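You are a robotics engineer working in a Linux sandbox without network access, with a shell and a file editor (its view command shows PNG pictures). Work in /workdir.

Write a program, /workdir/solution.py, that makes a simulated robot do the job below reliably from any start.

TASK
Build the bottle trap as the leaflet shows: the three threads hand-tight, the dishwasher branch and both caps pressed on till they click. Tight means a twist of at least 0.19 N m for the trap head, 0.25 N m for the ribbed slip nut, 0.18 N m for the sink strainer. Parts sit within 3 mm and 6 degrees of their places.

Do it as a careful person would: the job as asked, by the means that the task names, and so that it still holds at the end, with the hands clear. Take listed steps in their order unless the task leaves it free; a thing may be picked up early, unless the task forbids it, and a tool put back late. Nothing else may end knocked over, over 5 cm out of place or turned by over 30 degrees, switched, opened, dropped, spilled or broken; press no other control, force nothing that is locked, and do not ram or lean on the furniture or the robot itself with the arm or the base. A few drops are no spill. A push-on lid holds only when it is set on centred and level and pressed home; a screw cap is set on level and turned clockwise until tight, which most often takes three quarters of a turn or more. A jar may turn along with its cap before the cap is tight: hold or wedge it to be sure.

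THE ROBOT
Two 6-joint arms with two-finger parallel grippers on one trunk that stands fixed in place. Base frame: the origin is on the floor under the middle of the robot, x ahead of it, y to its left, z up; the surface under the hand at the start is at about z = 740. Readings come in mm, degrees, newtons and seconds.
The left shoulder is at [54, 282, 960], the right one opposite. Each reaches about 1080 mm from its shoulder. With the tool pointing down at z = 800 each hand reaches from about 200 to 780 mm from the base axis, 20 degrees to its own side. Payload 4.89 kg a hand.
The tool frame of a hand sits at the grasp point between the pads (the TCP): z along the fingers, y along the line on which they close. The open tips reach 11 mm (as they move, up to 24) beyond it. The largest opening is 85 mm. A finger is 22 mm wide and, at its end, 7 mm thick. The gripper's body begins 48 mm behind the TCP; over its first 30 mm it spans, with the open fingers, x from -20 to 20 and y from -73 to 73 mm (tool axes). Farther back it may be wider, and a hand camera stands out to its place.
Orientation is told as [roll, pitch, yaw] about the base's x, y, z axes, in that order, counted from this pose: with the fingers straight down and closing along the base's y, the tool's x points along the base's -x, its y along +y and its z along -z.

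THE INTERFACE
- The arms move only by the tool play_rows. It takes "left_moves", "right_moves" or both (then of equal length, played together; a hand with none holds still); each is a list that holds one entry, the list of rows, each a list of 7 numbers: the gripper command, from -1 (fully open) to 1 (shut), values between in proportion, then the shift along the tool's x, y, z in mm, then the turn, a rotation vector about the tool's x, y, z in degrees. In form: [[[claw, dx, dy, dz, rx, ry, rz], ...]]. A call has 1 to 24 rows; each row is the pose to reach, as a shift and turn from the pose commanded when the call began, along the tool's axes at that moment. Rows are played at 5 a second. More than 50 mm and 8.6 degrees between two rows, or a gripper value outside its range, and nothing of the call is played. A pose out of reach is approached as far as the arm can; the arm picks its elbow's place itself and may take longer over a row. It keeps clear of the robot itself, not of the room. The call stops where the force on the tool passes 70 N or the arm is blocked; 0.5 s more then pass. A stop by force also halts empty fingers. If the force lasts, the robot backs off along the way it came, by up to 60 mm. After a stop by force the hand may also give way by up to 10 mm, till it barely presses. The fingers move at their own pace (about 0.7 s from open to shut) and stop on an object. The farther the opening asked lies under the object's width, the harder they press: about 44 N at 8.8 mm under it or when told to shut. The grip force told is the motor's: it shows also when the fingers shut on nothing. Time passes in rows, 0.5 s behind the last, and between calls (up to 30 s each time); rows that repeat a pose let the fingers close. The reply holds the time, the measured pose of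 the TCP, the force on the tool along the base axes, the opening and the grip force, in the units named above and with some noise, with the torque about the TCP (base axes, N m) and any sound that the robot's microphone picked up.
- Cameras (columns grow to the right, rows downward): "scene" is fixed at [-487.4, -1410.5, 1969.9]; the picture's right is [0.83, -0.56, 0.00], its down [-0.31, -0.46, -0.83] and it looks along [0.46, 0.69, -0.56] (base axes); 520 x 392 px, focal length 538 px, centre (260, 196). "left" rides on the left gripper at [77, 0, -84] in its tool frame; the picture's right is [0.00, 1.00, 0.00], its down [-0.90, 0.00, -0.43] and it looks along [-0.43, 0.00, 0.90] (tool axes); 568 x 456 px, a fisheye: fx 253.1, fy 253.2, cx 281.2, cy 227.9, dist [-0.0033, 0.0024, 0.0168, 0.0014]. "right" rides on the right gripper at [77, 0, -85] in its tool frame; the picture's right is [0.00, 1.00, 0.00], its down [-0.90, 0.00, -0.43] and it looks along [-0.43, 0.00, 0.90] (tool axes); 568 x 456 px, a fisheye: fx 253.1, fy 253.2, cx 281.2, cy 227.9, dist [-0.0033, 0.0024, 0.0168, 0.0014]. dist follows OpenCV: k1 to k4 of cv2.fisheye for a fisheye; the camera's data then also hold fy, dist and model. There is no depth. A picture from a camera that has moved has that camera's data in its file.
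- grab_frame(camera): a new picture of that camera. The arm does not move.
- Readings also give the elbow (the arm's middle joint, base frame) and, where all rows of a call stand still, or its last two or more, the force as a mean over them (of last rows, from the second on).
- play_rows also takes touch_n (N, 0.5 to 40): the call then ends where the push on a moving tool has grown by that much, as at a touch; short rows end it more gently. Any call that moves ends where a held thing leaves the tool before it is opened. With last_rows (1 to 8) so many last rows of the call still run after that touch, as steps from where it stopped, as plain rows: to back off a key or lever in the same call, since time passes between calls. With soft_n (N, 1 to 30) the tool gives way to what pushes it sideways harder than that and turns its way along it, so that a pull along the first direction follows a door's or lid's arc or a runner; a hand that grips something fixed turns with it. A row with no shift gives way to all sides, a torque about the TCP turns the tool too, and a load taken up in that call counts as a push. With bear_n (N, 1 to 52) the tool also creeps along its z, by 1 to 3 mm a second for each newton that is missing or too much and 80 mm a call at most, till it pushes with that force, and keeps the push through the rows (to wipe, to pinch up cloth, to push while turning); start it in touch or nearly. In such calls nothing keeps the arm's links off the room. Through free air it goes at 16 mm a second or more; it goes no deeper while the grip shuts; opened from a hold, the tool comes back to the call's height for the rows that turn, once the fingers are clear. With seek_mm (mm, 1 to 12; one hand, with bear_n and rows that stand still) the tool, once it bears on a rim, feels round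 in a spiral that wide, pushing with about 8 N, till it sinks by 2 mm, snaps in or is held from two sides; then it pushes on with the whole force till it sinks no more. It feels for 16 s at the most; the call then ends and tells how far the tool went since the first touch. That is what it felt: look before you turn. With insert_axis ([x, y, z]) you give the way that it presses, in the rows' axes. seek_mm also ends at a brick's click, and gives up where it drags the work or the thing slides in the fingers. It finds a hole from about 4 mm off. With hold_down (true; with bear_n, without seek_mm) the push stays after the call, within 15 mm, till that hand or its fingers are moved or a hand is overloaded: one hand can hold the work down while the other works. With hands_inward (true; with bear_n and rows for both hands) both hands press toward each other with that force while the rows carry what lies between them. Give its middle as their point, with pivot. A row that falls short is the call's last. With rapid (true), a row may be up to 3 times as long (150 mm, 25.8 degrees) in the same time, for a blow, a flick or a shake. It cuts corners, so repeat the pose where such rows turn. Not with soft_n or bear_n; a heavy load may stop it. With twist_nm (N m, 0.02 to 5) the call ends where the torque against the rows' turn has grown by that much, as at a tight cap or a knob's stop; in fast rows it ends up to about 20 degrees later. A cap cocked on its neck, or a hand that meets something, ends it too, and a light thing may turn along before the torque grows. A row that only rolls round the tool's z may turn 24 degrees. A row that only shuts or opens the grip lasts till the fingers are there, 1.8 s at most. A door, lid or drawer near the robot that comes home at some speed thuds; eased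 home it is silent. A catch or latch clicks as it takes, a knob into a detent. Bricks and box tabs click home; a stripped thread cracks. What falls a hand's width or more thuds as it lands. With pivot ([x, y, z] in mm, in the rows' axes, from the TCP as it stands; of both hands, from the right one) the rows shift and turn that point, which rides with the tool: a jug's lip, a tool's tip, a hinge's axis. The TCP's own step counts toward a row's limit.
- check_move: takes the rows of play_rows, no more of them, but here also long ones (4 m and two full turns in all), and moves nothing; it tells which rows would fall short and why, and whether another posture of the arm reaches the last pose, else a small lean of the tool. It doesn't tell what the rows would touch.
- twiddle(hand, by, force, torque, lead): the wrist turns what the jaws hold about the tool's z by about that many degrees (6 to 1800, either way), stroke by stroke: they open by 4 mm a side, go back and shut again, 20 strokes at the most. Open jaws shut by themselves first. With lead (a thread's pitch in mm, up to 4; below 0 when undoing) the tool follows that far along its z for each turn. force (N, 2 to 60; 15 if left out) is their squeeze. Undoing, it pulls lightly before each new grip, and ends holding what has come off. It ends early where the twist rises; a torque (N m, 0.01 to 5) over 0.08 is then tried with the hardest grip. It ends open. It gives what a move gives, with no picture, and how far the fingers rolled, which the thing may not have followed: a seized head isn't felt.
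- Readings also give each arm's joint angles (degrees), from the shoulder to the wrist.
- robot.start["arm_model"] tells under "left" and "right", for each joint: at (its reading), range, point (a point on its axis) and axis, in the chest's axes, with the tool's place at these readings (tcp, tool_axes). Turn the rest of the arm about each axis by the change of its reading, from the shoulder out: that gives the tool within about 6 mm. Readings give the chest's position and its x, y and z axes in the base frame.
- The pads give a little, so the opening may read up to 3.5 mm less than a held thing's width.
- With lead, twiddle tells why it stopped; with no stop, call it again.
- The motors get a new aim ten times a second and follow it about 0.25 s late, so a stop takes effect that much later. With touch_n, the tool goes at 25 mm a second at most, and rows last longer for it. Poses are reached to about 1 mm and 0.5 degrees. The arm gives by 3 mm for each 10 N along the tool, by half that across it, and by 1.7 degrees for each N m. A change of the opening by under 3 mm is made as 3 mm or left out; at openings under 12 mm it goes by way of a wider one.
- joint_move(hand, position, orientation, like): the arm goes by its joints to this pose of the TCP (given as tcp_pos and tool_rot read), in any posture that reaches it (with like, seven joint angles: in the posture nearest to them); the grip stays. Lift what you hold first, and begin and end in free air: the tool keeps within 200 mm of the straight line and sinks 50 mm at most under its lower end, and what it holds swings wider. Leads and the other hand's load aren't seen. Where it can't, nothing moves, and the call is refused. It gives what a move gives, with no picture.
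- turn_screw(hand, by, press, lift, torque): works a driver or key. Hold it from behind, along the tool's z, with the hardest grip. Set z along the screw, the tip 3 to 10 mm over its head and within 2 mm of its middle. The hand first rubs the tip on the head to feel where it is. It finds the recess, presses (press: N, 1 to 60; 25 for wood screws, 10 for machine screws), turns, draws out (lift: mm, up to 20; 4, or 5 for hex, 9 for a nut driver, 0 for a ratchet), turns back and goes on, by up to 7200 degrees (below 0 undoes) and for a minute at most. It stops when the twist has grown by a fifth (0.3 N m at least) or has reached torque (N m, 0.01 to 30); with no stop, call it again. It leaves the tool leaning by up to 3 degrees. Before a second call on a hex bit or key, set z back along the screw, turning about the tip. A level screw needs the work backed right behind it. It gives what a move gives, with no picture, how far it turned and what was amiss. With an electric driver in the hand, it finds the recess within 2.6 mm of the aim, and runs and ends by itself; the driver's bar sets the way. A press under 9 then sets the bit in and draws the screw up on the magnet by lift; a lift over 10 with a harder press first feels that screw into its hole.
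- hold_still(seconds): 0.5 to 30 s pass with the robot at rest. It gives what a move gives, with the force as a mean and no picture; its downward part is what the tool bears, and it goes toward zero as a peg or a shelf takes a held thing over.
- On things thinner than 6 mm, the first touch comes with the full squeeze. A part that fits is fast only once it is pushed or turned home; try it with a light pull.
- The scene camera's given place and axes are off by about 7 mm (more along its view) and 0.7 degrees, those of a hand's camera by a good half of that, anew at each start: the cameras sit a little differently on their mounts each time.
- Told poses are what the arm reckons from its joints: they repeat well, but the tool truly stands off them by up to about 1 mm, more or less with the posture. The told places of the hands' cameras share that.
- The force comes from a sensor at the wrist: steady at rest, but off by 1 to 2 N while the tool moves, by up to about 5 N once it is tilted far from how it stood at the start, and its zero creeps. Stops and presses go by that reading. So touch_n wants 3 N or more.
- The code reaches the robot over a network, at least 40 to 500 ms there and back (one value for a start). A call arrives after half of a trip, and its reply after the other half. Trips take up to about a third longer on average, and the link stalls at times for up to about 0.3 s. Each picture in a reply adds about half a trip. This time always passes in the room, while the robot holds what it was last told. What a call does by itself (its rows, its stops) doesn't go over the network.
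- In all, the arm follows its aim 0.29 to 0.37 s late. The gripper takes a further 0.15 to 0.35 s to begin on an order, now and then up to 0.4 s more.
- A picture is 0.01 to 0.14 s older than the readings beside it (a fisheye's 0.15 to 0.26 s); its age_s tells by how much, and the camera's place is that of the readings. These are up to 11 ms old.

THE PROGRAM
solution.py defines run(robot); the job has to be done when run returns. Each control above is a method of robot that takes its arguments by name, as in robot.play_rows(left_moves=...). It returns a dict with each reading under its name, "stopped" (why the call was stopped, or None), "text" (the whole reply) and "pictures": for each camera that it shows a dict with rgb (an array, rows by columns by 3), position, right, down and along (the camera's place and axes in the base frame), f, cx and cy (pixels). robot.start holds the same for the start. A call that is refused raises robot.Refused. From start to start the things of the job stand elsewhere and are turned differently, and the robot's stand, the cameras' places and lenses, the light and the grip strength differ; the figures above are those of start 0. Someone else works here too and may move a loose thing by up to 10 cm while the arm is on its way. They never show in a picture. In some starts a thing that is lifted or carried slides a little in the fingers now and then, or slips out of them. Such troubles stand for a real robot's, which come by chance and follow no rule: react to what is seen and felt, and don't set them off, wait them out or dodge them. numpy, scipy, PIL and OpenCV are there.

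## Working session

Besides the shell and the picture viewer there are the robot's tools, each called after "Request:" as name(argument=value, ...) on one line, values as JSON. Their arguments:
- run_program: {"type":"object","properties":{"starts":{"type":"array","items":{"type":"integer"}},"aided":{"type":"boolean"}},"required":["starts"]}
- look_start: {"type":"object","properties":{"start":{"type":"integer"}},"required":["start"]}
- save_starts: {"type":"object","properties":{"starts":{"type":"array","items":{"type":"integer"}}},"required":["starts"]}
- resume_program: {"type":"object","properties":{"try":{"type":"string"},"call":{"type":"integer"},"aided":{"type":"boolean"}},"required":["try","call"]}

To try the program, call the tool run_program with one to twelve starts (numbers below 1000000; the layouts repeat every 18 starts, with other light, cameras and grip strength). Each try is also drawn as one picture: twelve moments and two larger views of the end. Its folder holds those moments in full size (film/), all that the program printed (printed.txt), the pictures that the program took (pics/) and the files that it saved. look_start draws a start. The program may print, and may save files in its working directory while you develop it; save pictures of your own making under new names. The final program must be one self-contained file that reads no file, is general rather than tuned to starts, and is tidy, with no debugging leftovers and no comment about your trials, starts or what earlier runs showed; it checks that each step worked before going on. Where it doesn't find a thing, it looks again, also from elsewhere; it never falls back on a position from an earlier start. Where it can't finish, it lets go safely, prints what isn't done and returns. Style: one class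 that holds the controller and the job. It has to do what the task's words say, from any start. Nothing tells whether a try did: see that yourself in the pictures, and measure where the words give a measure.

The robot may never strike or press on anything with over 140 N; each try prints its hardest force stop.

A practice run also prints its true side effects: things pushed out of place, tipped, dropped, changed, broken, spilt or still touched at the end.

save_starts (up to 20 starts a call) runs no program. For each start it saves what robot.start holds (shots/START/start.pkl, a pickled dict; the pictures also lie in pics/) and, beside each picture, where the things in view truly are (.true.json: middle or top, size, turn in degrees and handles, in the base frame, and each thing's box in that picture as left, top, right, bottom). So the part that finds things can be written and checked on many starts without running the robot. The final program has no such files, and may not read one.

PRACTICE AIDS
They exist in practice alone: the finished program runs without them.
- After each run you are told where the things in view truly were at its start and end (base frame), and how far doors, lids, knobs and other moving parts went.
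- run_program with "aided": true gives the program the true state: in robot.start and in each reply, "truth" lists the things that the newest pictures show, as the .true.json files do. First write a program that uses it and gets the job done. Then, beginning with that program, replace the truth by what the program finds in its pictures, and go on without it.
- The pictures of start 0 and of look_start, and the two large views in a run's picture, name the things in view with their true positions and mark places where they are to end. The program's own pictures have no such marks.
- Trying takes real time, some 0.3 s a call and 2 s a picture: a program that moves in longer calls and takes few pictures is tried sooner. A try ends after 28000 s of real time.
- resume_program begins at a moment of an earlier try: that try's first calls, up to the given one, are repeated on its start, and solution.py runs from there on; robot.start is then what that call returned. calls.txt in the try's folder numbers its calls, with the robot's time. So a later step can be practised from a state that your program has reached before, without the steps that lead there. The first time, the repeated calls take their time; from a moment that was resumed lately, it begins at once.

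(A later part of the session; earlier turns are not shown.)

Request:
run_program(starts=[14,32,50], aided=true)

```text
start 14: the program ran to its end; ended at 70 s after 61 calls; force stops 0; side effects: none; picture: runs/006_start14/film.png
truly, at the start (base frame, mm): catch cup middle [699.0, 122.0, 785.0], turned 156.0 degrees; bowl seal middle [495.0, 250.0, 763.0], turned -90.0 degrees; vent float middle [552.0, 164.0, 764.0], turned 35.0 degrees; dip tube middle [606.0, -375.0, 822.0], turned 21.0 degrees; slip washer middle [485.0, -140.0, 764.0], turned -90.0 degrees; strainer gasket middle [585.0, -300.0, 763.0], turned -90.0 degrees; strainer insert middle [685.0, -220.0, 770.0], turned -90.0 degrees; trap head middle [595.0, 248.0, 789.0], turned -90.0 degrees; vent cap middle [526.0, 337.0, 765.0], turned -159.0 degrees; ribbed slip nut middle [477.0, -234.0, 763.0], turned 79.0 degrees; dishwasher branch middle [498.0, -49.0, 779.0], turned -63.0 degrees; spigot cap middle [676.0, -377.0, 750.0], turned 52.0 degrees; sink strainer middle [683.0, -121.0, 772.0], turned 95.0 degrees; trap bowl stand middle [635.0, 0.0, 791.0], turned -90.0 degrees; trap parts board middle [690.0, 0.0, 761.0], turned -90.0 degrees; yellow dish towel middle [820.0, -491.0, 769.0], its own corners [[933.0, -545.0, 746.0], [835.0, -499.0, 741.0], [741.0, -443.0, 741.0], [850.0, -430.0, 741.0]], 16% lying open
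truly, at the end (base frame, mm): catch cup middle [699.0, 122.0, 785.0], turned 156.0 degrees; bowl seal middle [495.0, 250.0, 763.0], turned -90.0 degrees; vent float middle [552.0, 164.0, 764.0], turned 35.0 degrees; dip tube middle [606.0, -375.0, 822.0], turned 21.0 degrees; slip washer middle [485.0, -140.0, 764.0], turned -90.0 degrees; strainer gasket middle [585.0, -300.0, 763.0], turned -90.0 degrees; strainer insert middle [685.0, -220.0, 770.0], turned -90.0 degrees; trap head middle [595.0, 248.0, 789.0], turned -90.0 degrees; vent cap middle [526.0, 337.0, 765.0], turned -159.0 degrees; ribbed slip nut middle [477.0, -234.0, 763.0], turned 79.0 degrees; dishwasher branch middle [498.0, -49.0, 779.0], turned -63.0 degrees; spigot cap middle [676.0, -377.0, 750.0], turned 52.0 degrees; sink strainer middle [683.0, -121.0, 772.0], turned 95.0 degrees; trap bowl stand middle [635.0, 0.0, 791.0], turned -90.0 degrees; trap parts board middle [690.0, 0.0, 761.0], turned -90.0 degrees; leaflet middle [839.0, 0.0, 885.0], turned -90.0 degrees
. ] 29.5 [-0.4  0.7 -0.4] [-0.5  0.7 -0.4] [0.0, 0.0, 0.1] [21.7, 25.3, 0.0, 90.7, 116.0, 90.0, 21.9]
[ 0.  0. 10.] 31.9 [-1.2  0.4  0. ] [-1.2  0.3 -0.1] [0.0, 0.0, 0.1] [21.8, 26.1, 0.0, 91.2, 117.3, 90.0, 21.9]
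[ 0.  0. 10.] 34.3 [-0.4  0.6  0. ] [-0.4  0.6  0.1] [0.0, 0.0, 0.1] [21.8, 26.6, 0.0, 92.1, 118.7, 90.0, 21.9]
[  0.   0. -10.] 36.7 [-0.3  0.6  0.4] [-0.4  0.6  0.4] [0.0, 0.0, 0.1] [21.8, 26.0, 0.0, 91.4, 117.4, 90.0, 21.9]
[  0.   0. -10.] 39.1 [-0.4  0.5 -0.4] [-0.3  0.5 -0.2] [0.0, 0.0, 0.1] [21.8, 25.4, 0.0, 90.6, 116.0, 90.0, 21.9]
[10.  0.  0.] 41.5 [-0.8  0.3 -0.2] [-0.8  0.4  0. ] [0.0, 0.0, 0.1] [22.1, 24.4, 0.0, 92.1, 116.5, 90.0, 22.2]
[-10.   0.   0.] 43.9 [-0.1  0.3  0.1] [-0.1  0.3  0. ] [0.0, 0.0, 0.1] [21.8, 25.3, 0.0, 90.7, 116.1, 90.0, 21.9]
[10.  0.  0.] 46.3 [-0.6  0.1  0. ] [-0.6  0.2  0.2] [0.0, 0.0, 0.1] [22.1, 24.4, 0.0, 92.2, 116.6, 90.0, 22.2]
[-10.   0.   0.] 48.7 [0.1 0.2 0.1] [ 0.1  0.1 -0.1] [0.0, 0.0, 0.1] [21.8, 25.4, 0.0, 90.7, 116.1, 90.0, 21.9]
[ 0.  0. 10.] 51.1 [-0.3  0.2 -0.3] [-0.7  0.1 -0.2] [0.0, 0.0, 0.1] [21.8, 26.0, 0.0, 91.2, 117.3, 90.0, 21.9]
[  0.   0. -10.] 53.5 [-0.8 -0.1  0.2] [-0.7 -0.1  0.4] [0.0, 0.0, 0.1] [21.8, 25.5, 0.0, 90.6, 116.1, 90.0, 21.9]
[0.1 0.  0. ] 55.7 [-0.8 -0.1  0.4] [-0.8 -0.1  0.4] [0.0, 0.0, 0.1] [21.8, 25.5, 0.0, 90.6, 116.1, 90.0, 21.9]
[0.1 0.  0. ] 57.9 [-0.9 -0.1  0.4] [-0.9 -0.1  0.4] [0.0, 0.0, 0.1] [21.8, 25.5, 0.0, 90.6, 116.1, 90.0, 21.9]
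[0.2 0.  0. ] 60.1 [-0.3  0.4  0.5] [-0.3  0.4  0.5] [0.0, 0.0, 0.1] [21.8, 25.4, 0.0, 90.7, 116.1, 90.0, 21.9]
[0. 0. 1.] 62.3 [-0.3  0.4  0.4] [-0.3  0.4  0.4] [0.0, 0.0, 0.1] [21.8, 25.4, 0.0, 90.8, 116.3, 90.0, 21.9]
[0. 0. 1.] 64.5 [-0.4  0.2  0.4] [-0.4  0.2  0.4] [0.0, 0.0, 0.1] [21.8, 25.5, 0.0, 90.9, 116.4, 90.0, 21.9]
[0. 0. 2.] 66.7 [-0.1  0.3 -0.1] [-0.2  0.3  0.3] [0.0, 0.0, 0.1] [21.8, 25.6, 0.0, 91.0, 116.7, 90.0, 21.9]
[0. 0. 4.] 68.8 [-0.   0.2 -0.4] [-0.1  0.2 -0.4] [0.0, 0.0, 0.1] [21.8, 25.8, 0.0, 91.3, 117.1, 90.0, 21.9]
dict_keys(['stopped', 'text', 'time_s', 'left_tcp_pos', 'left_tool_rot', 'left_ft_force', 'left_mean force', 'left_moment', 'left_finger_gap', 'left_finger_force', 'left_joint angles', 'left_elbow', 'right_tcp_pos', 'right_tool_rot', 'right_ft_force', 'right_mean force', 'right_moment', 'right_finger_gap', 'right_finger_force', 'right_joint angles', 'right_elbow', "left joints allow a turn about the tool's z of", 'chest position', 'chest axes', 'truth', 'pictures'])
real 48.71308207511902

start 32: the program ran to its end; ended at 171 s after 94 calls; force stops 0; side effects: none; picture: runs/006_start32/film.png
truly, at the start (base frame, mm): catch cup middle [699.0, 122.0, 785.0], turned 156.0 degrees; bowl seal middle [495.0, 250.0, 763.0], turned -90.0 degrees; vent float middle [552.0, 164.0, 764.0], turned 35.0 degrees; dip tube middle [606.0, -375.0, 822.0], turned 21.0 degrees; slip washer middle [485.0, -140.0, 764.0], turned -90.0 degrees; strainer gasket middle [585.0, -300.0, 763.0], turned -90.0 degrees; strainer insert middle [685.0, -220.0, 770.0], turned -90.0 degrees; trap head middle [595.0, 249.0, 789.0], turned -90.0 degrees; vent cap middle [526.0, 337.0, 765.0], turned -159.0 degrees; ribbed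 slip nut middle [477.0, -234.0, 763.0], turned 79.0 degrees; dishwasher branch middle [498.0, -49.0, 779.0], turned -63.0 degrees; spigot cap middle [676.0, -377.0, 750.0], turned 52.0 degrees; sink strainer middle [683.0, -121.0, 772.0], turned 95.0 degrees; trap bowl stand middle [635.0, 0.0, 791.0], turned -90.0 degrees; trap parts board middle [690.0, 0.0, 761.0], turned -90.0 degrees; leaflet middle [839.0, 0.0, 885.0], turned -90.0 degrees
truly, at the end (base frame, mm): catch cup middle [709.0, 183.0, 785.0], turned 157.0 degrees; bowl seal middle [495.0, 250.0, 763.0], turned -90.0 degrees; vent float middle [552.0, 164.0, 764.0], turned 35.0 degrees; dip tube middle [606.0, -375.0, 822.0], turned 21.0 degrees; slip washer middle [485.0, -140.0, 764.0], turned -90.0 degrees; strainer gasket middle [585.0, -300.0, 763.0], turned -90.0 degrees; strainer insert middle [685.0, -220.0, 770.0], turned -90.0 degrees; trap head middle [619.0, -27.0, 859.0], turned -120.0 degrees; vent cap middle [526.0, 337.0, 765.0], turned -159.0 degrees; ribbed slip nut middle [477.0, -234.0, 763.0], turned 79.0 degrees; dishwasher branch middle [498.0, -49.0, 779.0], turned -63.0 degrees; spigot cap middle [676.0, -377.0, 750.0], turned 52.0 degrees; sink strainer middle [683.0, -121.0, 772.0], turned 95.0 degrees; trap bowl stand middle [635.0, 0.0, 791.0], turned -90.0 degrees; trap parts board middle [690.0, 0.0, 761.0], turned -90.0 degrees; leaflet middle [839.0, 0.0, 885.0], turned -90.0 degrees
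13, 0.02] gap=50.8 f=32.5 []
turn 630       t=138.0 p=[634.4, 0.2, 872.6] r=[-0.2, 0.0, 0.1] F=[-1.1, 0.5, 7.7] M=[0.08, 0.11, 0.02] gap=50.8 f=31.8 []
turn 660       t=139.6 p=[634.3, 0.6, 872.4] r=[-0.2, 0.0, -30.0] F=[-0.3, 3.4, 10.1] M=[0.03, 0.17, 0.02] gap=50.8 f=31.9 []
turn 690       t=141.2 p=[634.6, 0.8, 872.2] r=[-0.2, 0.0, -59.8] F=[-0.1, 2.7, 8.3] M=[0.09, 0.13, 0.03] gap=50.8 f=31.9 []
turn 720       t=142.8 p=[635.2, 1.0, 872.0] r=[-0.2, 0.0, -89.8] F=[-0.5, 3.3, 9.8] M=[0.03, 0.11, 0.03] gap=50.8 f=31.7 []
               t=144.2 p=[635.2, 1.0, 872.0] r=[-0.2, 0.0, -89.8] F=[-0.7, 3.2, 10.0] M=[0.04, 0.1, 0.03] gap=50.8 f=31.9 []
   TRUTH trap head [635.0, -31.0, 859.0] yaw -90.0 tilt 0 [822.0, 896.0]
   TRUTH trap bowl stand [635.0, 0.0, 791.0] yaw -90.0 tilt 0 [752.0, 830.0]
   TRUTH bowl seal [495.0, 250.0, 763.0] yaw -90.0 tilt 0 [760.0, 766.0]
more           t=146.8 p=[635.3, 0.9, 872.0] r=[-0.2, 0.0, -92.9] F=[-0.8, 2.9, 10.0] M=[0.11, 0.14, 0.0] gap=50.8 f=31.9 []
more           t=149.2 p=[635.3, 0.9, 872.0] r=[-0.2, 0.0, -96.0] F=[-0.5, 3.0, 9.8] M=[0.07, 0.17, 0.01] gap=50.8 f=31.7 []
more           t=151.6 p=[635.3, 0.9, 872.0] r=[-0.1, 0.0, -99.0] F=[-0.7, 2.6, 10.1] M=[0.14, 0.11, 0.02] gap=50.8 f=31.4 []
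more           t=154.0 p=[635.3, 0.9, 871.9] r=[-0.1, 0.0, -102.1] F=[2.2, 1.0, 7.8] M=[0.08, 0.11, 0.02] gap=50.8 f=31.8 []
more           t=156.4 p=[635.3, 0.8, 871.9] r=[-0.1, 0.0, -105.1] F=[2.4, 0.4, 7.5] M=[0.17, 0.12, 0.02] gap=50.8 f=31.8 []
more           t=158.9 p=[635.4, 0.8, 871.9] r=[-0.1, 0.0, -108.0] F=[2.4, 0.6, 7.5] M=[0.12, 0.1, 0.04] gap=50.8 f=32.0 []
more           t=161.3 p=[635.4, 0.8, 871.9] r=[-0.1, 0.0, -111.1] F=[2.5, 0.3, 8.4] M=[0.17, 0.1, 0.03] gap=50.8 f=31.6 []
more           t=163.8 p=[635.4, 0.7, 871.9] r=[-0.1, 0.1, -114.1] F=[2.7, 0.4, 7.1] M=[0.15, 0.13, 0.05] gap=50.8 f=32.4 []
more           t=166.2 p=[635.4, 0.7, 871.8] r=[-0.1, -0.1, -117.0] F=[2.5, 0.5, 7.2] M=[0.1, 0.11, 0.03] gap=50.8 f=31.7 []
more           t=168.5 p=[635.4, 0.7, 871.8] r=[-0.1, 0.0, -120.1] F=[2.7, 0.8, 7.2] M=[0.08, 0.16, 0.03] gap=50.8 f=32.0 []
grip 70.0      t=171.0 p=[635.4, 0.7, 871.9] r=[-0.1, 0.0, -120.1] F=[0.1, -0.2, -0.1] M=[0.05, 0.05, -0.02] gap=70.5 f=0.1 []
   TRUTH trap head [619.0, -27.0, 859.0] yaw -120.0 tilt 0 [822.0, 896.0]
   TRUTH trap bowl stand [635.0, 0.0, 791.0] yaw -90.0 tilt 0 [752.0, 830.0]
   TRUTH bowl seal [495.0, 250.0, 763.0] yaw -90.0 tilt 0 [760.0, 766.0]
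real 200.45809984207153

start 50: the program ran to its end; ended at 187 s after 94 calls; force stops 0; side effects: none; picture: runs/006_start50/film.png
truly, at the start (base frame, mm): catch cup middle [699.0, 122.0, 785.0], turned 156.0 degrees; bowl seal middle [495.0, 250.0, 763.0], turned -90.0 degrees; vent float middle [552.0, 164.0, 764.0], turned 35.0 degrees; dip tube middle [606.0, -375.0, 822.0], turned 21.0 degrees; slip washer middle [485.0, -140.0, 764.0], turned -90.0 degrees; strainer gasket middle [585.0, -300.0, 763.0], turned -90.0 degrees; strainer insert middle [685.0, -220.0, 770.0], turned -90.0 degrees; trap head middle [595.0, 249.0, 789.0], turned -90.0 degrees; vent cap middle [526.0, 337.0, 765.0], turned -159.0 degrees; ribbed slip nut middle [477.0, -234.0, 763.0], turned 79.0 degrees; dishwasher branch middle [498.0, -49.0, 779.0], turned -63.0 degrees; spigot cap middle [676.0, -377.0, 750.0], turned 52.0 degrees; sink strainer middle [683.0, -121.0, 772.0], turned 95.0 degrees; trap bowl stand middle [635.0, 0.0, 791.0], turned -90.0 degrees; trap parts board middle [690.0, 0.0, 761.0], turned -90.0 degrees; leaflet middle [839.0, 0.0, 885.0], turned -90.0 degrees
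truly, at the end (base frame, mm): catch cup middle [635.0, 0.0, 807.0], turned 66.0 degrees; bowl seal middle [495.0, 251.0, 763.0], turned -90.0 degrees; vent float middle [552.0, 164.0, 764.0], turned 35.0 degrees; dip tube middle [606.0, -375.0, 822.0], turned 21.0 degrees; slip washer middle [485.0, -140.0, 764.0], turned -90.0 degrees; strainer gasket middle [585.0, -300.0, 763.0], turned -90.0 degrees; strainer insert middle [685.0, -220.0, 770.0], turned -90.0 degrees; trap head middle [650.0, -27.0, 859.0], turned -60.0 degrees; vent cap middle [526.0, 337.0, 765.0], turned -159.0 degrees; ribbed slip nut middle [477.0, -234.0, 763.0], turned 79.0 degrees; dishwasher branch middle [498.0, -49.0, 779.0], turned -63.0 degrees; spigot cap middle [676.0, -377.0, 750.0], turned 52.0 degrees; sink strainer middle [683.0, -121.0, 772.0], turned 95.0 degrees; trap bowl stand middle [634.0, 0.0, 791.0], turned -90.0 degrees; trap parts board middle [690.0, 0.0, 761.0], turned -90.0 degrees; leaflet middle [839.0, 0.0, 885.0], turned -90.0 degrees
=0.0 []
grip 40.0      t=148.8 p=[633.6, -0.7, 872.8] r=[-0.2, 0.0, 59.6] F=[2.6, -1.7, 0.7] M=[0.0, -0.03, -0.01] gap=50.8 f=39.3 []
turn 660       t=150.5 p=[633.3, -0.4, 872.6] r=[-0.2, 0.0, 29.9] F=[-0.5, 0.1, 10.1] M=[-0.08, -0.21, 0.05] gap=50.8 f=38.6 []
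turn 690       t=152.3 p=[633.3, 0.0, 872.4] r=[-0.2, 0.0, 0.0] F=[1.3, -0.7, 10.4] M=[0.08, 0.11, 0.04] gap=50.8 f=38.8 []
turn 720       t=154.0 p=[633.4, 0.4, 872.2] r=[-0.2, -0.2, -29.9] F=[1.0, -0.1, 10.2] M=[-0.13, -0.11, 0.04] gap=50.8 f=39.4 []
               t=155.6 p=[633.4, 0.4, 872.2] r=[-0.2, -0.2, -30.0] F=[0.4, 0.0, 10.2] M=[-0.12, -0.16, 0.04] gap=50.8 f=38.8 []
   TRUTH trap head [662.0, -15.0, 859.0] yaw -30.0 tilt 0 [822.0, 896.0]
   TRUTH trap bowl stand [635.0, 0.0, 791.0] yaw -90.0 tilt 0 [752.0, 830.0]
   TRUTH bowl seal [495.0, 251.0, 763.0] yaw -90.0 tilt 0 [760.0, 766.0]
more           t=159.0 p=[633.5, 0.4, 872.2] r=[-0.2, -0.2, -33.2] F=[1.2, 2.3, 10.1] M=[-0.13, -0.17, 0.05] gap=50.8 f=38.8 []
more           t=161.7 p=[633.5, 0.4, 872.2] r=[-0.2, -0.2, -36.2] F=[2.2, 2.3, 9.6] M=[-0.13, -0.03, 0.04] gap=50.8 f=38.6 []
more           t=164.5 p=[633.4, 0.4, 872.1] r=[-0.1, -0.2, -39.1] F=[2.2, 1.6, 10.3] M=[0.0, 0.05, 0.05] gap=50.8 f=38.2 []
more           t=167.2 p=[633.5, 0.5, 872.1] r=[-0.1, -0.2, -42.2] F=[2.1, 2.0, 10.7] M=[-0.11, -0.05, 0.03] gap=50.8 f=39.1 []
more           t=170.0 p=[633.5, 0.5, 872.1] r=[-0.1, -0.2, -45.3] F=[2.4, 1.7, 8.5] M=[-0.12, -0.09, 0.05] gap=50.8 f=38.5 []
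more           t=172.8 p=[633.5, 0.5, 872.1] r=[-0.1, -0.2, -48.0] F=[3.0, 1.4, 8.6] M=[-0.01, 0.12, 0.04] gap=50.8 f=39.1 []
more           t=175.5 p=[633.6, 0.5, 872.1] r=[-0.1, -0.2, -51.0] F=[2.2, 1.6, 7.7] M=[-0.09, -0.11, 0.06] gap=50.8 f=38.9 []
more           t=178.3 p=[633.6, 0.5, 872.1] r=[-0.1, -0.2, -54.0] F=[2.9, 1.1, 7.9] M=[0.04, 0.13, 0.04] gap=50.8 f=39.1 []
more           t=181.0 p=[633.6, 0.8, 872.1] r=[-0.1, -0.2, -57.2] F=[2.8, 1.0, 8.0] M=[0.04, 0.09, 0.05] gap=50.8 f=38.5 []
more           t=183.8 p=[633.6, 0.8, 872.1] r=[-0.1, -0.3, -59.9] F=[3.5, 0.9, 8.4] M=[0.04, 0.18, 0.05] gap=50.8 f=39.2 []
grip 70.0      t=186.4 p=[633.6, 0.8, 872.1] r=[-0.1, -0.3, -60.0] F=[0.4, -0.5, 0.1] M=[0.08, 0.06, 0.0] gap=70.4 f=0.1 []
   TRUTH trap head [650.0, -27.0, 859.0] yaw -60.0 tilt 0 [822.0, 896.0]
   TRUTH trap bowl stand [634.0, 0.0, 791.0] yaw -90.0 tilt 0 [752.0, 830.0]
   TRUTH bowl seal [495.0, 251.0, 763.0] yaw -90.0 tilt 0 [760.0, 766.0]
real 230.74580907821655
```

```bash
cd /workdir; ls runs; cat runs/*_start14/printed.txt | tail -32 | cut -c1-200; for s in 32 50; do grep -v ^STOP runs/*_start$s/printed.txt | sed 's/stopped in row//' | cut -c1-210; done
```

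```text
002_start0
003_start0
004_start14
005_start14
006_start14
006_start32
006_start50
[0. 0. 0.] 3.1 [ 0.   0.1 -0.1] [ 0.1  0.1 -0.1] [0.0, 0.0, 0.1] [21.8, 25.4, 0.0, 90.6, 116.0, 90.0, 21.9]
[0.5 0.  0. ] 5.3 [-0.4  0.1 -0.1] [-0.5  0.1 -0.1] [0.0, 0.0, 0.1] [21.8, 25.4, 0.0, 90.6, 116.0, 90.0, 21.9]
[0.5 0.  0. ] 7.5 [-0.9  0.1 -0.1] [-0.9  0.1 -0.1] [0.0, 0.0, 0.1] [21.8, 25.4, 0.0, 90.6, 116.0, 90.0, 21.9]
[0.5 0.  0. ] 9.7 [-0.6  0.2 -0.1] [-0.6  0.2 -0.1] [0.0, 0.0, 0.1] [21.8, 25.2, 0.0, 90.8, 116.1, 90.0, 21.9]
[0.5 0.  0. ] 11.9 [-1.1  0.2 -0.1] [-1.1  0.2 -0.1] [0.0, 0.0, 0.1] [21.8, 25.2, 0.0, 90.8, 116.1, 90.0, 21.9]
[-0.5  0.   0. ] 14.1 [-0.6  0.1 -0.1] [-0.6  0.2 -0.1] [0.0, 0.0, 0.1] [21.8, 25.2, 0.0, 90.8, 116.1, 90.0, 21.9]
[-0.5  0.   0. ] 16.3 [-0.1  0.1 -0.1] [-0.1  0.1 -0.1] [0.0, 0.0, 0.1] [21.8, 25.2, 0.0, 90.8, 116.1, 90.0, 21.9]
[-0.5  0.   0. ] 18.5 [-0.7  0.  -0.1] [-0.7  0.  -0.1] [0.0, 0.0, 0.1] [21.8, 25.4, 0.0, 90.6, 116.0, 90.0, 21.9]
[-0.5  0.   0. ] 20.7 [-0.1  0.  -0.1] [-0.1  0.  -0.1] [0.0, 0.0, 0.1] [21.8, 25.4, 0.0, 90.6, 116.0, 90.0, 21.9]
[0.  0.5 0. ] 22.9 [-0.5  0.3 -0.4] [-0.5  0.2 -0.4] [0.0, 0.0, 0.1] [21.7, 25.3, 0.0, 90.7, 116.1, 90.0, 21.9]
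[0.  0.5 0. ] 25.1 [-0.5 -0.3 -0.4] [-0.5 -0.3 -0.4] [0.0, 0.0, 0.1] [21.7, 25.3, 0.0, 90.7, 116.1, 90.0, 21.9]
[ 0.  -0.5  0. ] 27.3 [-0.5  0.2 -0.4] [-0.5  0.2 -0.4] [0.0, 0.0, 0.1] [21.7, 25.3, 0.0, 90.7, 116.0, 90.0, 21.9]
[ 0.  -0.5  0. ] 29.5 [-0.4  0.7 -0.4] [-0.5  0.7 -0.4] [0.0, 0.0, 0.1] [21.7, 25.3, 0.0, 90.7, 116.0, 90.0, 21.9]
[ 0.  0. 10.] 31.9 [-1.2  0.4  0. ] [-1.2  0.3 -0.1] [0.0, 0.0, 0.1] [21.8, 26.1, 0.0, 91.2, 117.3, 90.0, 21.9]
[ 0.  0. 10.] 34.3 [-0.4  0.6  0. ] [-0.4  0.6  0.1] [0.0, 0.0, 0.1] [21.8, 26.6, 0.0, 92.1, 118.7, 90.0, 21.9]
[  0.   0. -10.] 36.7 [-0.3  0.6  0.4] [-0.4  0.6  0.4] [0.0, 0.0, 0.1] [21.8, 26.0, 0.0, 91.4, 117.4, 90.0, 21.9]
[  0.   0. -10.] 39.1 [-0.4  0.5 -0.4] [-0.3  0.5 -0.2] [0.0, 0.0, 0.1] [21.8, 25.4, 0.0, 90.6, 116.0, 90.0, 21.9]
[10.  0.  0.] 41.5 [-0.8  0.3 -0.2] [-0.8  0.4  0. ] [0.0, 0.0, 0.1] [22.1, 24.4, 0.0, 92.1, 116.5, 90.0, 22.2]
[-10.   0.   0.] 43.9 [-0.1  0.3  0.1] [-0.1  0.3  0. ] [0.0, 0.0, 0.1] [21.8, 25.3, 0.0, 90.7, 116.1, 90.0, 21.9]
[10.  0.  0.] 46.3 [-0.6  0.1  0. ] [-0.6  0.2  0.2] [0.0, 0.0, 0.1] [22.1, 24.4, 0.0, 92.2, 116.6, 90.0, 22.2]
[-10.   0.   0.] 48.7 [0.1 0.2 0.1] [ 0.1  0.1 -0.1] [0.0, 0.0, 0.1] [21.8, 25.4, 0.0, 90.7, 116.1, 90.0, 21.9]
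[ 0.  0. 10.] 51.1 [-0.3  0.2 -0.3] [-0.7  0.1 -0.2] [0.0, 0.0, 0.1] [21.8, 26.0, 0.0, 91.2, 117.3, 90.0, 21.9]
[  0.   0. -10.] 53.5 [-0.8 -0.1  0.2] [-0.7 -0.1  0.4] [0.0, 0.0, 0.1] [21.8, 25.5, 0.0, 90.6, 116.1, 90.0, 21.9]
[0.1 0.  0. ] 55.7 [-0.8 -0.1  0.4] [-0.8 -0.1  0.4] [0.0, 0.0, 0.1] [21.8, 25.5, 0.0, 90.6, 116.1, 90.0, 21.9]
[0.1 0.  0. ] 57.9 [-0.9 -0.1  0.4] [-0.9 -0.1  0.4] [0.0, 0.0, 0.1] [21.8, 25.5, 0.0, 90.6, 116.1, 90.0, 21.9]
[0.2 0.  0. ] 60.1 [-0.3  0.4  0.5] [-0.3  0.4  0.5] [0.0, 0.0, 0.1] [21.8, 25.4, 0.0, 90.7, 116.1, 90.0, 21.9]
[0. 0. 1.] 62.3 [-0.3  0.4  0.4] [-0.3  0.4  0.4] [0.0, 0.0, 0.1] [21.8, 25.4, 0.0, 90.8, 116.3, 90.0, 21.9]
[0. 0. 1.] 64.5 [-0.4  0.2  0.4] [-0.4  0.2  0.4] [0.0, 0.0, 0.1] [21.8, 25.5, 0.0, 90.9, 116.4, 90.0, 21.9]
[0. 0. 2.] 66.7 [-0.1  0.3 -0.1] [-0.2  0.3  0.3] [0.0, 0.0, 0.1] [21.8, 25.6, 0.0, 91.0, 116.7, 90.0, 21.9]
[0. 0. 4.] 68.8 [-0.   0.2 -0.4] [-0.1  0.2 -0.4] [0.0, 0.0, 0.1] [21.8, 25.8, 0.0, 91.3, 117.1, 90.0, 21.9]
dict_keys(['stopped', 'text', 'time_s', 'left_tcp_pos', 'left_tool_rot', 'left_ft_force', 'left_mean force', 'left_moment', 'left_finger_gap', 'left_finger_force', 'left_joint angles', 'left_elbow', '
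real 48.71308207511902
grip 58.0      t=7.5 p=[699.2, 122.2, 901.7] r=[0.1, 0.2, 89.8] F=[0.0, 0.1, 0.1] M=[0.0, 0.03, -0.02] gap=58.3 f=0.1 []
grip 39.0      t=11.2 p=[698.8, 122.2, 831.8] r=[-0.2, -0.2, 90.2] F=[0.1, 0.0, 0.4] M=[0.02, 0.03, -0.02] gap=39.2 f=0.0 []
lifted         t=13.2 p=[699.2, 122.2, 931.5] r=[-0.2, -0.2, 90.3] F=[0.5, -0.7, -0.6] M=[0.11, 0.09, -0.05] gap=39.2 f=0.0 []
cup in         t=20.9 p=[634.5, -0.2, 852.8] r=[0.1, 0.0, -0.1] F=[0.2, -0.4, 1.8] M=[0.07, 0.03, -0.01] gap=39.2 f=0.5 [" 17 (left hand): the force on the tool changed by as much as was asked; the commanded po
grip 60.0      t=22.9 p=[634.5, -0.2, 852.7] r=[0.1, 0.0, -0.1] F=[0.1, -0.4, 0.8] M=[0.08, 0.04, -0.02] gap=60.5 f=0.0 []
grip 66.0      t=29.2 p=[496.1, 249.9, 850.7] r=[0.1, 0.0, -0.1] F=[0.6, -0.7, -0.2] M=[0.12, 0.09, -0.02] gap=66.4 f=0.1 []
grip 45.0      t=32.8 p=[494.1, 250.0, 782.0] r=[-0.2, -0.1, -0.1] F=[0.2, -0.3, 0.4] M=[0.05, 0.03, -0.02] gap=50.0 f=19.1 []
lifted         t=34.3 p=[495.4, 250.1, 831.9] r=[-0.3, 0.1, -0.1] F=[0.4, -0.3, -0.8] M=[0.08, 0.04, -0.03] gap=45.9 f=0.1 [' 3 (left hand): the held thing left the tool; the commanded pose is now the measured 
seal on        t=41.0 p=[634.9, 0.2, 851.4] r=[-0.2, 0.1, -0.1] F=[0.4, 0.4, 0.6] M=[0.07, 0.02, -0.02] gap=46.4 f=0.3 [" 15 (left hand): the force on the tool changed by as much as was asked; the commanded pos
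grip 65.0      t=43.0 p=[634.8, 0.2, 851.4] r=[-0.3, 0.1, -0.1] F=[-0.2, 0.0, 0.3] M=[0.02, -0.03, -0.01] gap=65.1 f=0.0 []
   TRUTH bowl seal [495.0, 250.0, 763.0] yaw -90.0 tilt 0 [760.0, 766.0]
grip 66.0      t=51.5 p=[594.9, 281.1, 885.7] r=[-0.1, -0.2, 89.9] F=[0.1, 0.0, -0.2] M=[0.02, 0.04, -0.02] gap=65.1 f=0.0 []
grip 40.0      t=55.1 p=[595.6, 279.9, 815.0] r=[0.1, -0.1, 90.4] F=[-0.2, -0.8, -0.3] M=[0.13, 0.06, -0.01] gap=50.8 f=31.5 []
lifted         t=57.2 p=[595.1, 280.5, 925.1] r=[0.1, -0.2, 90.4] F=[0.3, -0.2, -1.7] M=[0.07, 0.07, -0.03] gap=50.8 f=31.6 []
head on        t=63.2 p=[635.0, 0.1, 889.2] r=[0.1, 0.3, 90.0] F=[0.4, -0.4, 0.7] M=[0.09, 0.1, -0.02] gap=50.8 f=32.1 [" 12 (left hand): the force on the tool changed by as much as was asked; the commanded pos
head base z 825.9638206443531
bear           t=64.8 p=[635.0, 0.1, 889.2] r=[0.1, 0.3, 90.0] F=[-1.4, 0.7, 8.9] M=[0.11, 0.16, -0.03] gap=50.8 f=32.1 []
turn 30        t=66.4 p=[634.8, 0.2, 889.0] r=[0.1, 0.3, 60.2] F=[-1.6, 1.3, 8.8] M=[0.03, 0.13, 0.04] gap=50.8 f=32.3 []
turn 60        t=68.0 p=[634.7, 0.3, 888.8] r=[0.0, 0.2, 29.8] F=[-1.1, 1.0, 8.5] M=[0.1, 0.19, 0.05] gap=50.8 f=31.9 []
turn 90        t=69.6 p=[634.8, 0.4, 888.5] r=[-0.1, 0.0, 0.1] F=[-1.9, 1.4, 8.0] M=[0.11, 0.01, 0.05] gap=50.8 f=31.9 []
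turn 120       t=71.2 p=[634.8, 0.5, 888.4] r=[0.0, 0.0, -29.8] F=[-0.2, 3.2, 8.5] M=[0.1, 0.11, 0.03] gap=50.8 f=32.3 []
turn 150       t=72.8 p=[635.0, 0.7, 888.2] r=[0.0, -0.1, -59.9] F=[0.4, 3.2, 8.2] M=[0.08, 0.17, 0.01] gap=50.8 f=31.9 []
turn 180       t=74.4 p=[635.2, 0.7, 888.0] r=[0.0, 0.0, -89.8] F=[0.4, 3.3, 7.5] M=[0.03, 0.17, 0.01] gap=50.8 f=32.2 []
turn 210       t=76.0 p=[635.2, 0.4, 888.0] r=[0.0, 0.0, -119.8] F=[-1.0, 3.4, 10.5] M=[0.08, 0.07, 0.01] gap=50.8 f=31.9 []
grip 70.0      t=78.8 p=[635.2, 0.5, 888.0] r=[0.0, 0.0, -119.9] F=[-0.1, -0.3, 0.2] M=[0.04, -0.02, -0.03] gap=70.5 f=0.0 []
grip 40.0      t=89.1 p=[634.7, -0.3, 883.2] r=[-0.2, 0.2, 59.7] F=[0.9, -0.9, 0.2] M=[0.04, -0.03, -0.01] gap=50.8 f=31.8 []
turn 240       t=90.8 p=[634.4, -0.0, 883.0] r=[-0.2, 0.1, 30.0] F=[-1.5, 0.2, 9.3] M=[0.15, 0.07, 0.04] gap=50.8 f=32.0 []
turn 270       t=92.4 p=[634.2, 0.3, 883.0] r=[-0.2, 0.1, -0.2] F=[-1.5, 0.7, 8.9] M=[0.11, 0.06, 0.03] gap=50.8 f=32.0 []
turn 300       t=94.0 p=[634.4, 0.6, 882.8] r=[-0.2, 0.1, -29.9] F=[-1.8, 1.1, 10.8] M=[0.08, 0.08, 0.03] gap=50.8 f=31.8 []
turn 330       t=95.6 p=[634.9, 1.0, 882.7] r=[-0.1, -0.2, -60.0] F=[-0.6, 2.6, 10.6] M=[0.16, 0.08, 0.03] gap=50.8 f=31.6 []
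turn 360       t=97.2 p=[635.3, 1.1, 882.6] r=[-0.1, -0.2, -90.2] F=[0.4, 2.1, 8.9] M=[0.13, 0.09, 0.01] gap=50.8 f=32.1 []
turn 390       t=98.8 p=[635.6, 1.1, 882.5] r=[-0.1, -0.2, -119.9] F=[0.9, 2.0, 8.8] M=[0.1, 0.14, 0.02] gap=50.8 f=31.9 []
grip 70.0      t=101.4 p=[635.6, 1.1, 882.5] r=[-0.1, -0.2, -120.0] F=[0.2, -0.4, -0.1] M=[0.06, 0.04, -0.03] gap=70.5 f=0.0 []
grip 40.0      t=112.2 p=[634.6, -0.4, 878.3] r=[-0.1, 0.1, 59.8] F=[1.4, -1.6, 0.5] M=[0.1, -0.03, 0.01] gap=50.8 f=31.7 []
turn 420       t=113.8 p=[634.3, -0.1, 878.1] r=[-0.1, 0.1, 30.1] F=[-2.0, 0.8, 10.6] M=[0.11, 0.08, 0.03] gap=50.8 f=31.6 []
turn 450       t=115.4 p=[634.2, 0.2, 878.1] r=[-0.1, 0.0, -0.1] F=[-1.4, 0.8, 10.8] M=[0.11, 0.13, 0.02] gap=50.8 f=31.9 []
turn 480       t=117.0 p=[634.3, 0.6, 877.9] r=[-0.1, 0.0, -30.1] F=[-1.3, 0.0, 8.4] M=[0.15, 0.05, 0.04] gap=50.8 f=31.8 []
turn 510       t=118.6 p=[634.5, 1.0, 877.6] r=[-0.1, 0.0, -59.8] F=[0.6, 3.2, 10.8] M=[0.03, 0.21, 0.0] gap=50.8 f=31.7 []
turn 540       t=120.2 p=[635.0, 1.1, 877.5] r=[-0.1, 0.0, -90.0] F=[-0.4, 2.4, 10.4] M=[0.13, 0.06, 0.02] gap=50.8 f=31.9 []
turn 570       t=121.8 p=[635.5, 1.0, 877.3] r=[0.0, 0.0, -119.8] F=[-0.1, 2.0, 10.2] M=[0.26, 0.01, 0.01] gap=50.8 f=31.5 []
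grip 70.0      t=124.2 p=[635.6, 1.1, 877.3] r=[0.0, -0.1, -119.9] F=[-0.2, -0.7, 0.0] M=[0.12, -0.02, -0.03] gap=70.5 f=0.0 []
grip 40.0      t=134.8 p=[634.7, -0.4, 873.0] r=[-0.3, 0.0, 59.8] F=[1.5, -1.7, 1.0] M=[0.05, -0.08, -0.03] gap=50.8 f=31.3 []
turn 600       t=136.4 p=[634.5, -0.1, 872.8] r=[-0.3, 0.0, 30.0] F=[-1.3, 0.9, 10.8] M=[0.06, 0.13, 0.02] gap=50.8 f=32.5 []
turn 630       t=138.0 p=[634.4, 0.2, 872.6] r=[-0.2, 0.0, 0.1] F=[-1.1, 0.5, 7.7] M=[0.08, 0.11, 0.02] gap=50.8 f=31.8 []
turn 660       t=139.6 p=[634.3, 0.6, 872.4] r=[-0.2, 0.0, -30.0] F=[-0.3, 3.4, 10.1] M=[0.03, 0.17, 0.02] gap=50.8 f=31.9 []
turn 690       t=141.2 p=[634.6, 0.8, 872.2] r=[-0.2, 0.0, -59.8] F=[-0.1, 2.7, 8.3] M=[0.09, 0.13, 0.03] gap=50.8 f=31.9 []
turn 720       t=142.8 p=[635.2, 1.0, 872.0] r=[-0.2, 0.0, -89.8] F=[-0.5, 3.3, 9.8] M=[0.03, 0.11, 0.03] gap=50.8 f=31.7 []
               t=144.2 p=[635.2, 1.0, 872.0] r=[-0.2, 0.0, -89.8] F=[-0.7, 3.2, 10.0] M=[0.04, 0.1, 0.03] gap=50.8 f=31.9 []
   TRUTH trap head [635.0, -31.0, 859.0] yaw -90.0 tilt 0 [822.0, 896.0]
   TRUTH trap bowl stand [635.0, 0.0, 791.0] yaw -90.0 tilt 0 [752.0, 830.0]
   TRUTH bowl seal [495.0, 250.0, 763.0] yaw -90.0 tilt 0 [760.0, 766.0]
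more           t=146.8 p=[635.3, 0.9, 872.0] r=[-0.2, 0.0, -92.9] F=[-0.8, 2.9, 10.0] M=[0.11, 0.14, 0.0] gap=50.8 f=31.9 []
more           t=149.2 p=[635.3, 0.9, 872.0] r=[-0.2, 0.0, -96.0] F=[-0.5, 3.0, 9.8] M=[0.07, 0.17, 0.01] gap=50.8 f=31.7 []
more           t=151.6 p=[635.3, 0.9, 872.0] r=[-0.1, 0.0, -99.0] F=[-0.7, 2.6, 10.1] M=[0.14, 0.11, 0.02] gap=50.8 f=31.4 []
more           t=154.0 p=[635.3, 0.9, 871.9] r=[-0.1, 0.0, -102.1] F=[2.2, 1.0, 7.8] M=[0.08, 0.11, 0.02] gap=50.8 f=31.8 []
more           t=156.4 p=[635.3, 0.8, 871.9] r=[-0.1, 0.0, -105.1] F=[2.4, 0.4, 7.5] M=[0.17, 0.12, 0.02] gap=50.8 f=31.8 []
more           t=158.9 p=[635.4, 0.8, 871.9] r=[-0.1, 0.0, -108.0] F=[2.4, 0.6, 7.5] M=[0.12, 0.1, 0.04] gap=50.8 f=32.0 []
more           t=161.3 p=[635.4, 0.8, 871.9] r=[-0.1, 0.0, -111.1] F=[2.5, 0.3, 8.4] M=[0.17, 0.1, 0.03] gap=50.8 f=31.6 []
more           t=163.8 p=[635.4, 0.7, 871.9] r=[-0.1, 0.1, -114.1] F=[2.7, 0.4, 7.1] M=[0.15, 0.13, 0.05] gap=50.8 f=32.4 []
more           t=166.2 p=[635.4, 0.7, 871.8] r=[-0.1, -0.1, -117.0] F=[2.5, 0.5, 7.2] M=[0.1, 0.11, 0.03] gap=50.8 f=31.7 []
more           t=168.5 p=[635.4, 0.7, 871.8] r=[-0.1, 0.0, -120.1] F=[2.7, 0.8, 7.2] M=[0.08, 0.16, 0.03] gap=50.8 f=32.0 []
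grip 70.0      t=171.0 p=[635.4, 0.7, 871.9] r=[-0.1, 0.0, -120.1] F=[0.1, -0.2, -0.1] M=[0.05, 0.05, -0.02] gap=70.5 f=0.1 []
   TRUTH trap head [619.0, -27.0, 859.0] yaw -120.0 tilt 0 [822.0, 896.0]
   TRUTH trap bowl stand [635.0, 0.0, 791.0] yaw -90.0 tilt 0 [752.0, 830.0]
   TRUTH bowl seal [495.0, 250.0, 763.0] yaw -90.0 tilt 0 [760.0, 766.0]
real 200.45809984207153
grip 58.0      t=8.0 p=[699.1, 122.2, 901.2] r=[-0.1, 0.1, 89.9] F=[-0.1, 0.1, 1.2] M=[-0.02, 0.0, 0.0] gap=58.3 f=0.0 []
grip 39.0      t=11.9 p=[698.4, 122.7, 832.1] r=[-0.1, 0.2, 89.9] F=[-0.1, 0.2, 0.3] M=[-0.04, 0.01, 0.01] gap=41.6 f=17.9 []
lifted         t=14.0 p=[698.9, 122.5, 931.9] r=[-0.1, 0.1, 89.9] F=[0.3, 0.5, 0.2] M=[-0.08, 0.06, 0.0] gap=41.6 f=17.9 []
cup in         t=22.1 p=[635.8, -0.5, 854.1] r=[0.1, 0.0, 0.5] F=[0.7, -0.2, 1.2] M=[0.05, 0.05, 0.02] gap=41.6 f=18.2 [" 17 (left hand): the force on the tool changed by as much as was asked; the commanded pos
grip 60.0      t=24.5 p=[635.8, -0.5, 854.1] r=[0.1, 0.0, 0.5] F=[0.0, 0.0, 0.2] M=[0.0, 0.01, 0.01] gap=59.6 f=0.0 []
grip 66.0      t=31.1 p=[496.9, 249.9, 852.0] r=[0.1, 0.1, -0.5] F=[0.6, -0.2, 0.3] M=[0.04, 0.08, 0.01] gap=65.6 f=0.1 []
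grip 41.0      t=35.3 p=[494.5, 250.5, 781.7] r=[0.1, 0.1, 0.0] F=[0.3, 0.4, 0.6] M=[-0.05, 0.05, 0.01] gap=49.9 f=35.1 []
lifted         t=36.5 p=[494.1, 250.1, 831.4] r=[0.1, 0.0, 0.0] F=[0.1, -0.6, -0.1] M=[0.08, 0.01, 0.0] gap=40.0 f=0.1 [' 3 (left hand): the held thing left the tool; the commanded pose is now the measured one'
seal on        t=42.5 p=[634.8, -0.6, 860.3] r=[0.1, 0.1, 0.0] F=[0.6, -0.2, 1.0] M=[-0.01, 0.08, 0.01] gap=40.5 f=0.4 [" 8 (left hand): the force on the tool changed by as much as was asked; the commanded pose
grip 65.0      t=44.9 p=[635.4, 0.5, 860.3] r=[0.1, 0.1, -0.1] F=[0.5, 0.6, 0.3] M=[-0.1, 0.07, 0.01] gap=65.1 f=0.1 []
   TRUTH bowl seal [495.0, 251.0, 763.0] yaw -90.0 tilt 0 [760.0, 766.0]
grip 66.0      t=55.0 p=[594.7, 280.1, 885.5] r=[-0.1, -0.2, 90.2] F=[0.4, -0.1, 0.3] M=[0.02, 0.05, 0.01] gap=65.1 f=0.1 []
grip 40.0      t=59.0 p=[594.8, 280.6, 815.2] r=[0.0, 0.0, 90.2] F=[-0.3, 0.1, 0.9] M=[0.01, 0.04, -0.01] gap=50.8 f=38.5 []
lifted         t=61.1 p=[595.3, 280.2, 925.3] r=[-0.1, 0.0, 90.3] F=[-0.1, -0.3, -2.1] M=[0.06, -0.02, 0.0] gap=50.8 f=38.7 []
head on        t=67.2 p=[633.9, 0.6, 889.4] r=[0.2, -0.1, 149.7] F=[-0.1, 0.0, 0.7] M=[0.04, -0.07, 0.01] gap=50.8 f=38.7 [" 11 (left hand): the force on the tool changed by as much as was asked; the commanded 
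head base z 826.163820644353
bear           t=69.0 p=[633.9, 0.6, 889.3] r=[0.2, -0.1, 149.7] F=[-1.5, 0.8, 8.7] M=[0.11, 0.05, 0.01] gap=50.8 f=38.7 []
turn 30        t=70.8 p=[634.2, 0.8, 889.2] r=[0.2, 0.0, 119.7] F=[-1.3, 1.8, 8.7] M=[-0.06, 0.08, 0.05] gap=50.8 f=38.6 []
turn 60        t=72.6 p=[634.3, 0.6, 888.8] r=[0.2, 0.0, 90.0] F=[0.2, 3.8, 8.9] M=[-0.07, 0.12, 0.04] gap=50.8 f=38.8 []
turn 90        t=74.3 p=[634.6, 0.5, 888.6] r=[0.2, 0.0, 60.1] F=[3.2, 1.2, 8.5] M=[0.06, 0.15, 0.07] gap=50.8 f=38.5 []
turn 120       t=76.1 p=[634.9, 0.4, 888.6] r=[0.1, -0.1, 30.1] F=[2.5, 1.8, 10.7] M=[0.01, 0.12, 0.06] gap=50.8 f=38.6 []
turn 150       t=77.9 p=[634.9, -0.0, 888.4] r=[0.0, 0.0, -0.1] F=[4.4, -3.5, 8.2] M=[0.31, 0.03, 0.05] gap=50.8 f=39.0 []
turn 180       t=79.7 p=[634.9, -0.6, 888.3] r=[0.0, -0.3, -30.1] F=[3.3, -1.5, 9.3] M=[-0.13, -0.1, 0.05] gap=50.8 f=39.2 []
turn 210       t=81.5 p=[634.6, -0.9, 888.1] r=[0.0, -0.3, -60.1] F=[3.4, -1.8, 9.9] M=[-0.12, -0.06, 0.06] gap=50.8 f=38.5 []
turn 240       t=83.2 p=[634.3, -0.7, 887.9] r=[0.0, -0.4, -90.1] F=[-0.1, -2.9, 8.5] M=[0.0, 0.05, 0.06] gap=50.8 f=38.4 []
turn 270       t=85.0 p=[633.9, -0.6, 887.7] r=[0.0, -0.3, -120.1] F=[0.1, -3.1, 10.2] M=[0.13, 0.19, 0.05] gap=50.8 f=38.7 []
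grip 70.0      t=88.1 p=[633.9, -0.6, 887.7] r=[0.0, -0.3, -120.1] F=[0.3, 0.2, 0.1] M=[-0.02, 0.04, 0.01] gap=70.4 f=0.0 []
grip 40.0      t=99.2 p=[634.2, -0.1, 882.9] r=[-0.1, 0.0, 59.9] F=[3.5, -1.3, 0.7] M=[-0.07, 0.07, 0.01] gap=50.8 f=38.4 []
turn 300       t=101.0 p=[634.3, -0.1, 882.7] r=[-0.1, 0.0, 29.8] F=[0.8, -0.5, 10.0] M=[0.03, 0.11, 0.06] gap=50.8 f=38.5 []
turn 330       t=102.7 p=[634.3, -0.1, 882.5] r=[-0.2, -0.1, -0.2] F=[1.3, -0.2, 10.3] M=[-0.01, 0.16, 0.05] gap=50.8 f=38.7 []
turn 360       t=104.5 p=[634.3, -0.1, 882.4] r=[-0.2, -0.2, -30.1] F=[0.7, -0.6, 8.1] M=[-0.06, -0.11, 0.05] gap=50.8 f=38.3 []
turn 390       t=106.3 p=[634.2, -0.1, 882.2] r=[-0.2, -0.3, -60.0] F=[1.5, -0.8, 9.7] M=[0.04, 0.23, 0.05] gap=50.8 f=38.7 []
turn 420       t=108.1 p=[634.3, -0.1, 882.0] r=[-0.2, -0.4, -89.9] F=[1.3, -0.5, 10.3] M=[-0.01, 0.17, 0.05] gap=50.8 f=38.7 []
turn 450       t=109.9 p=[634.5, -0.0, 882.1] r=[-0.2, -0.4, -120.1] F=[0.9, -0.6, 10.2] M=[-0.01, 0.11, 0.05] gap=50.8 f=39.1 []
grip 70.0      t=112.7 p=[634.5, -0.0, 882.1] r=[-0.2, -0.4, -120.1] F=[-0.2, 0.5, 0.1] M=[-0.07, -0.03, 0.01] gap=70.4 f=0.0 []
grip 40.0      t=124.0 p=[633.9, -0.3, 877.8] r=[-0.2, 0.1, 59.7] F=[2.2, -1.0, 1.1] M=[-0.09, -0.07, 0.0] gap=50.8 f=38.9 []
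turn 480       t=125.8 p=[633.8, -0.1, 877.6] r=[-0.2, 0.1, 30.1] F=[1.2, -0.9, 10.1] M=[0.1, 0.14, 0.04] gap=50.8 f=38.5 []
turn 510       t=127.6 p=[633.7, 0.2, 877.5] r=[-0.3, 0.0, 0.0] F=[1.6, -0.5, 8.1] M=[-0.03, 0.11, 0.06] gap=50.8 f=38.4 []
turn 540       t=129.4 p=[633.7, 0.2, 877.5] r=[-0.3, -0.1, -30.0] F=[1.5, -1.1, 8.2] M=[0.04, 0.08, 0.06] gap=50.8 f=38.5 []
turn 570       t=131.2 p=[633.8, 0.4, 877.3] r=[-0.2, -0.3, -59.9] F=[1.4, -0.6, 10.0] M=[-0.03, 0.13, 0.04] gap=50.8 f=38.9 []
turn 600       t=132.9 p=[634.1, 0.5, 877.1] r=[-0.1, -0.3, -90.0] F=[2.7, 1.4, 8.1] M=[-0.02, 0.12, 0.06] gap=50.8 f=38.8 []
turn 630       t=134.7 p=[634.4, 0.5, 877.1] r=[-0.1, -0.4, -119.9] F=[2.8, 1.3, 9.9] M=[-0.01, 0.14, 0.05] gap=50.8 f=38.8 []
grip 70.0      t=137.9 p=[634.4, 0.5, 877.2] r=[-0.1, -0.4, -120.0] F=[-0.2, 0.7, 0.1] M=[-0.09, -0.03, 0.0] gap=70.4 f=0.0 []
grip 40.0      t=148.8 p=[633.6, -0.7, 872.8] r=[-0.2, 0.0, 59.6] F=[2.6, -1.7, 0.7] M=[0.0, -0.03, -0.01] gap=50.8 f=39.3 []
turn 660       t=150.5 p=[633.3, -0.4, 872.6] r=[-0.2, 0.0, 29.9] F=[-0.5, 0.1, 10.1] M=[-0.08, -0.21, 0.05] gap=50.8 f=38.6 []
turn 690       t=152.3 p=[633.3, 0.0, 872.4] r=[-0.2, 0.0, 0.0] F=[1.3, -0.7, 10.4] M=[0.08, 0.11, 0.04] gap=50.8 f=38.8 []
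turn 720       t=154.0 p=[633.4, 0.4, 872.2] r=[-0.2, -0.2, -29.9] F=[1.0, -0.1, 10.2] M=[-0.13, -0.11, 0.04] gap=50.8 f=39.4 []
               t=155.6 p=[633.4, 0.4, 872.2] r=[-0.2, -0.2, -30.0] F=[0.4, 0.0, 10.2] M=[-0.12, -0.16, 0.04] gap=50.8 f=38.8 []
   TRUTH trap head [662.0, -15.0, 859.0] yaw -30.0 tilt 0 [822.0, 896.0]
   TRUTH trap bowl stand [635.0, 0.0, 791.0] yaw -90.0 tilt 0 [752.0, 830.0]
   TRUTH bowl seal [495.0, 251.0, 763.0] yaw -90.0 tilt 0 [760.0, 766.0]
more           t=159.0 p=[633.5, 0.4, 872.2] r=[-0.2, -0.2, -33.2] F=[1.2, 2.3, 10.1] M=[-0.13, -0.17, 0.05] gap=50.8 f=38.8 []
more           t=161.7 p=[633.5, 0.4, 872.2] r=[-0.2, -0.2, -36.2] F=[2.2, 2.3, 9.6] M=[-0.13, -0.03, 0.04] gap=50.8 f=38.6 []
more           t=164.5 p=[633.4, 0.4, 872.1] r=[-0.1, -0.2, -39.1] F=[2.2, 1.6, 10.3] M=[0.0, 0.05, 0.05] gap=50.8 f=38.2 []
more           t=167.2 p=[633.5, 0.5, 872.1] r=[-0.1, -0.2, -42.2] F=[2.1, 2.0, 10.7] M=[-0.11, -0.05, 0.03] gap=50.8 f=39.1 []
more           t=170.0 p=[633.5, 0.5, 872.1] r=[-0.1, -0.2, -45.3] F=[2.4, 1.7, 8.5] M=[-0.12, -0.09, 0.05] gap=50.8 f=38.5 []
more           t=172.8 p=[633.5, 0.5, 872.1] r=[-0.1, -0.2, -48.0] F=[3.0, 1.4, 8.6] M=[-0.01, 0.12, 0.04] gap=50.8 f=39.1 []
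more           t=175.5 p=[633.6, 0.5, 872.1] r=[-0.1, -0.2, -51.0] F=[2.2, 1.6, 7.7] M=[-0.09, -0.11, 0.06] gap=50.8 f=38.9 []
more           t=178.3 p=[633.6, 0.5, 872.1] r=[-0.1, -0.2, -54.0] F=[2.9, 1.1, 7.9] M=[0.04, 0.13, 0.04] gap=50.8 f=39.1 []
more           t=181.0 p=[633.6, 0.8, 872.1] r=[-0.1, -0.2, -57.2] F=[2.8, 1.0, 8.0] M=[0.04, 0.09, 0.05] gap=50.8 f=38.5 []
more           t=183.8 p=[633.6, 0.8, 872.1] r=[-0.1, -0.3, -59.9] F=[3.5, 0.9, 8.4] M=[0.04, 0.18, 0.05] gap=50.8 f=39.2 []
grip 70.0      t=186.4 p=[633.6, 0.8, 872.1] r=[-0.1, -0.3, -60.0] F=[0.4, -0.5, 0.1] M=[0.08, 0.06, 0.0] gap=70.4 f=0.1 []
   TRUTH trap head [650.0, -27.0, 859.0] yaw -60.0 tilt 0 [822.0, 896.0]
   TRUTH trap bowl stand [634.0, 0.0, 791.0] yaw -90.0 tilt 0 [752.0, 830.0]
   TRUTH bowl seal [495.0, 251.0, 763.0] yaw -90.0 tilt 0 [760.0, 766.0]
real 230.74580907821655
```

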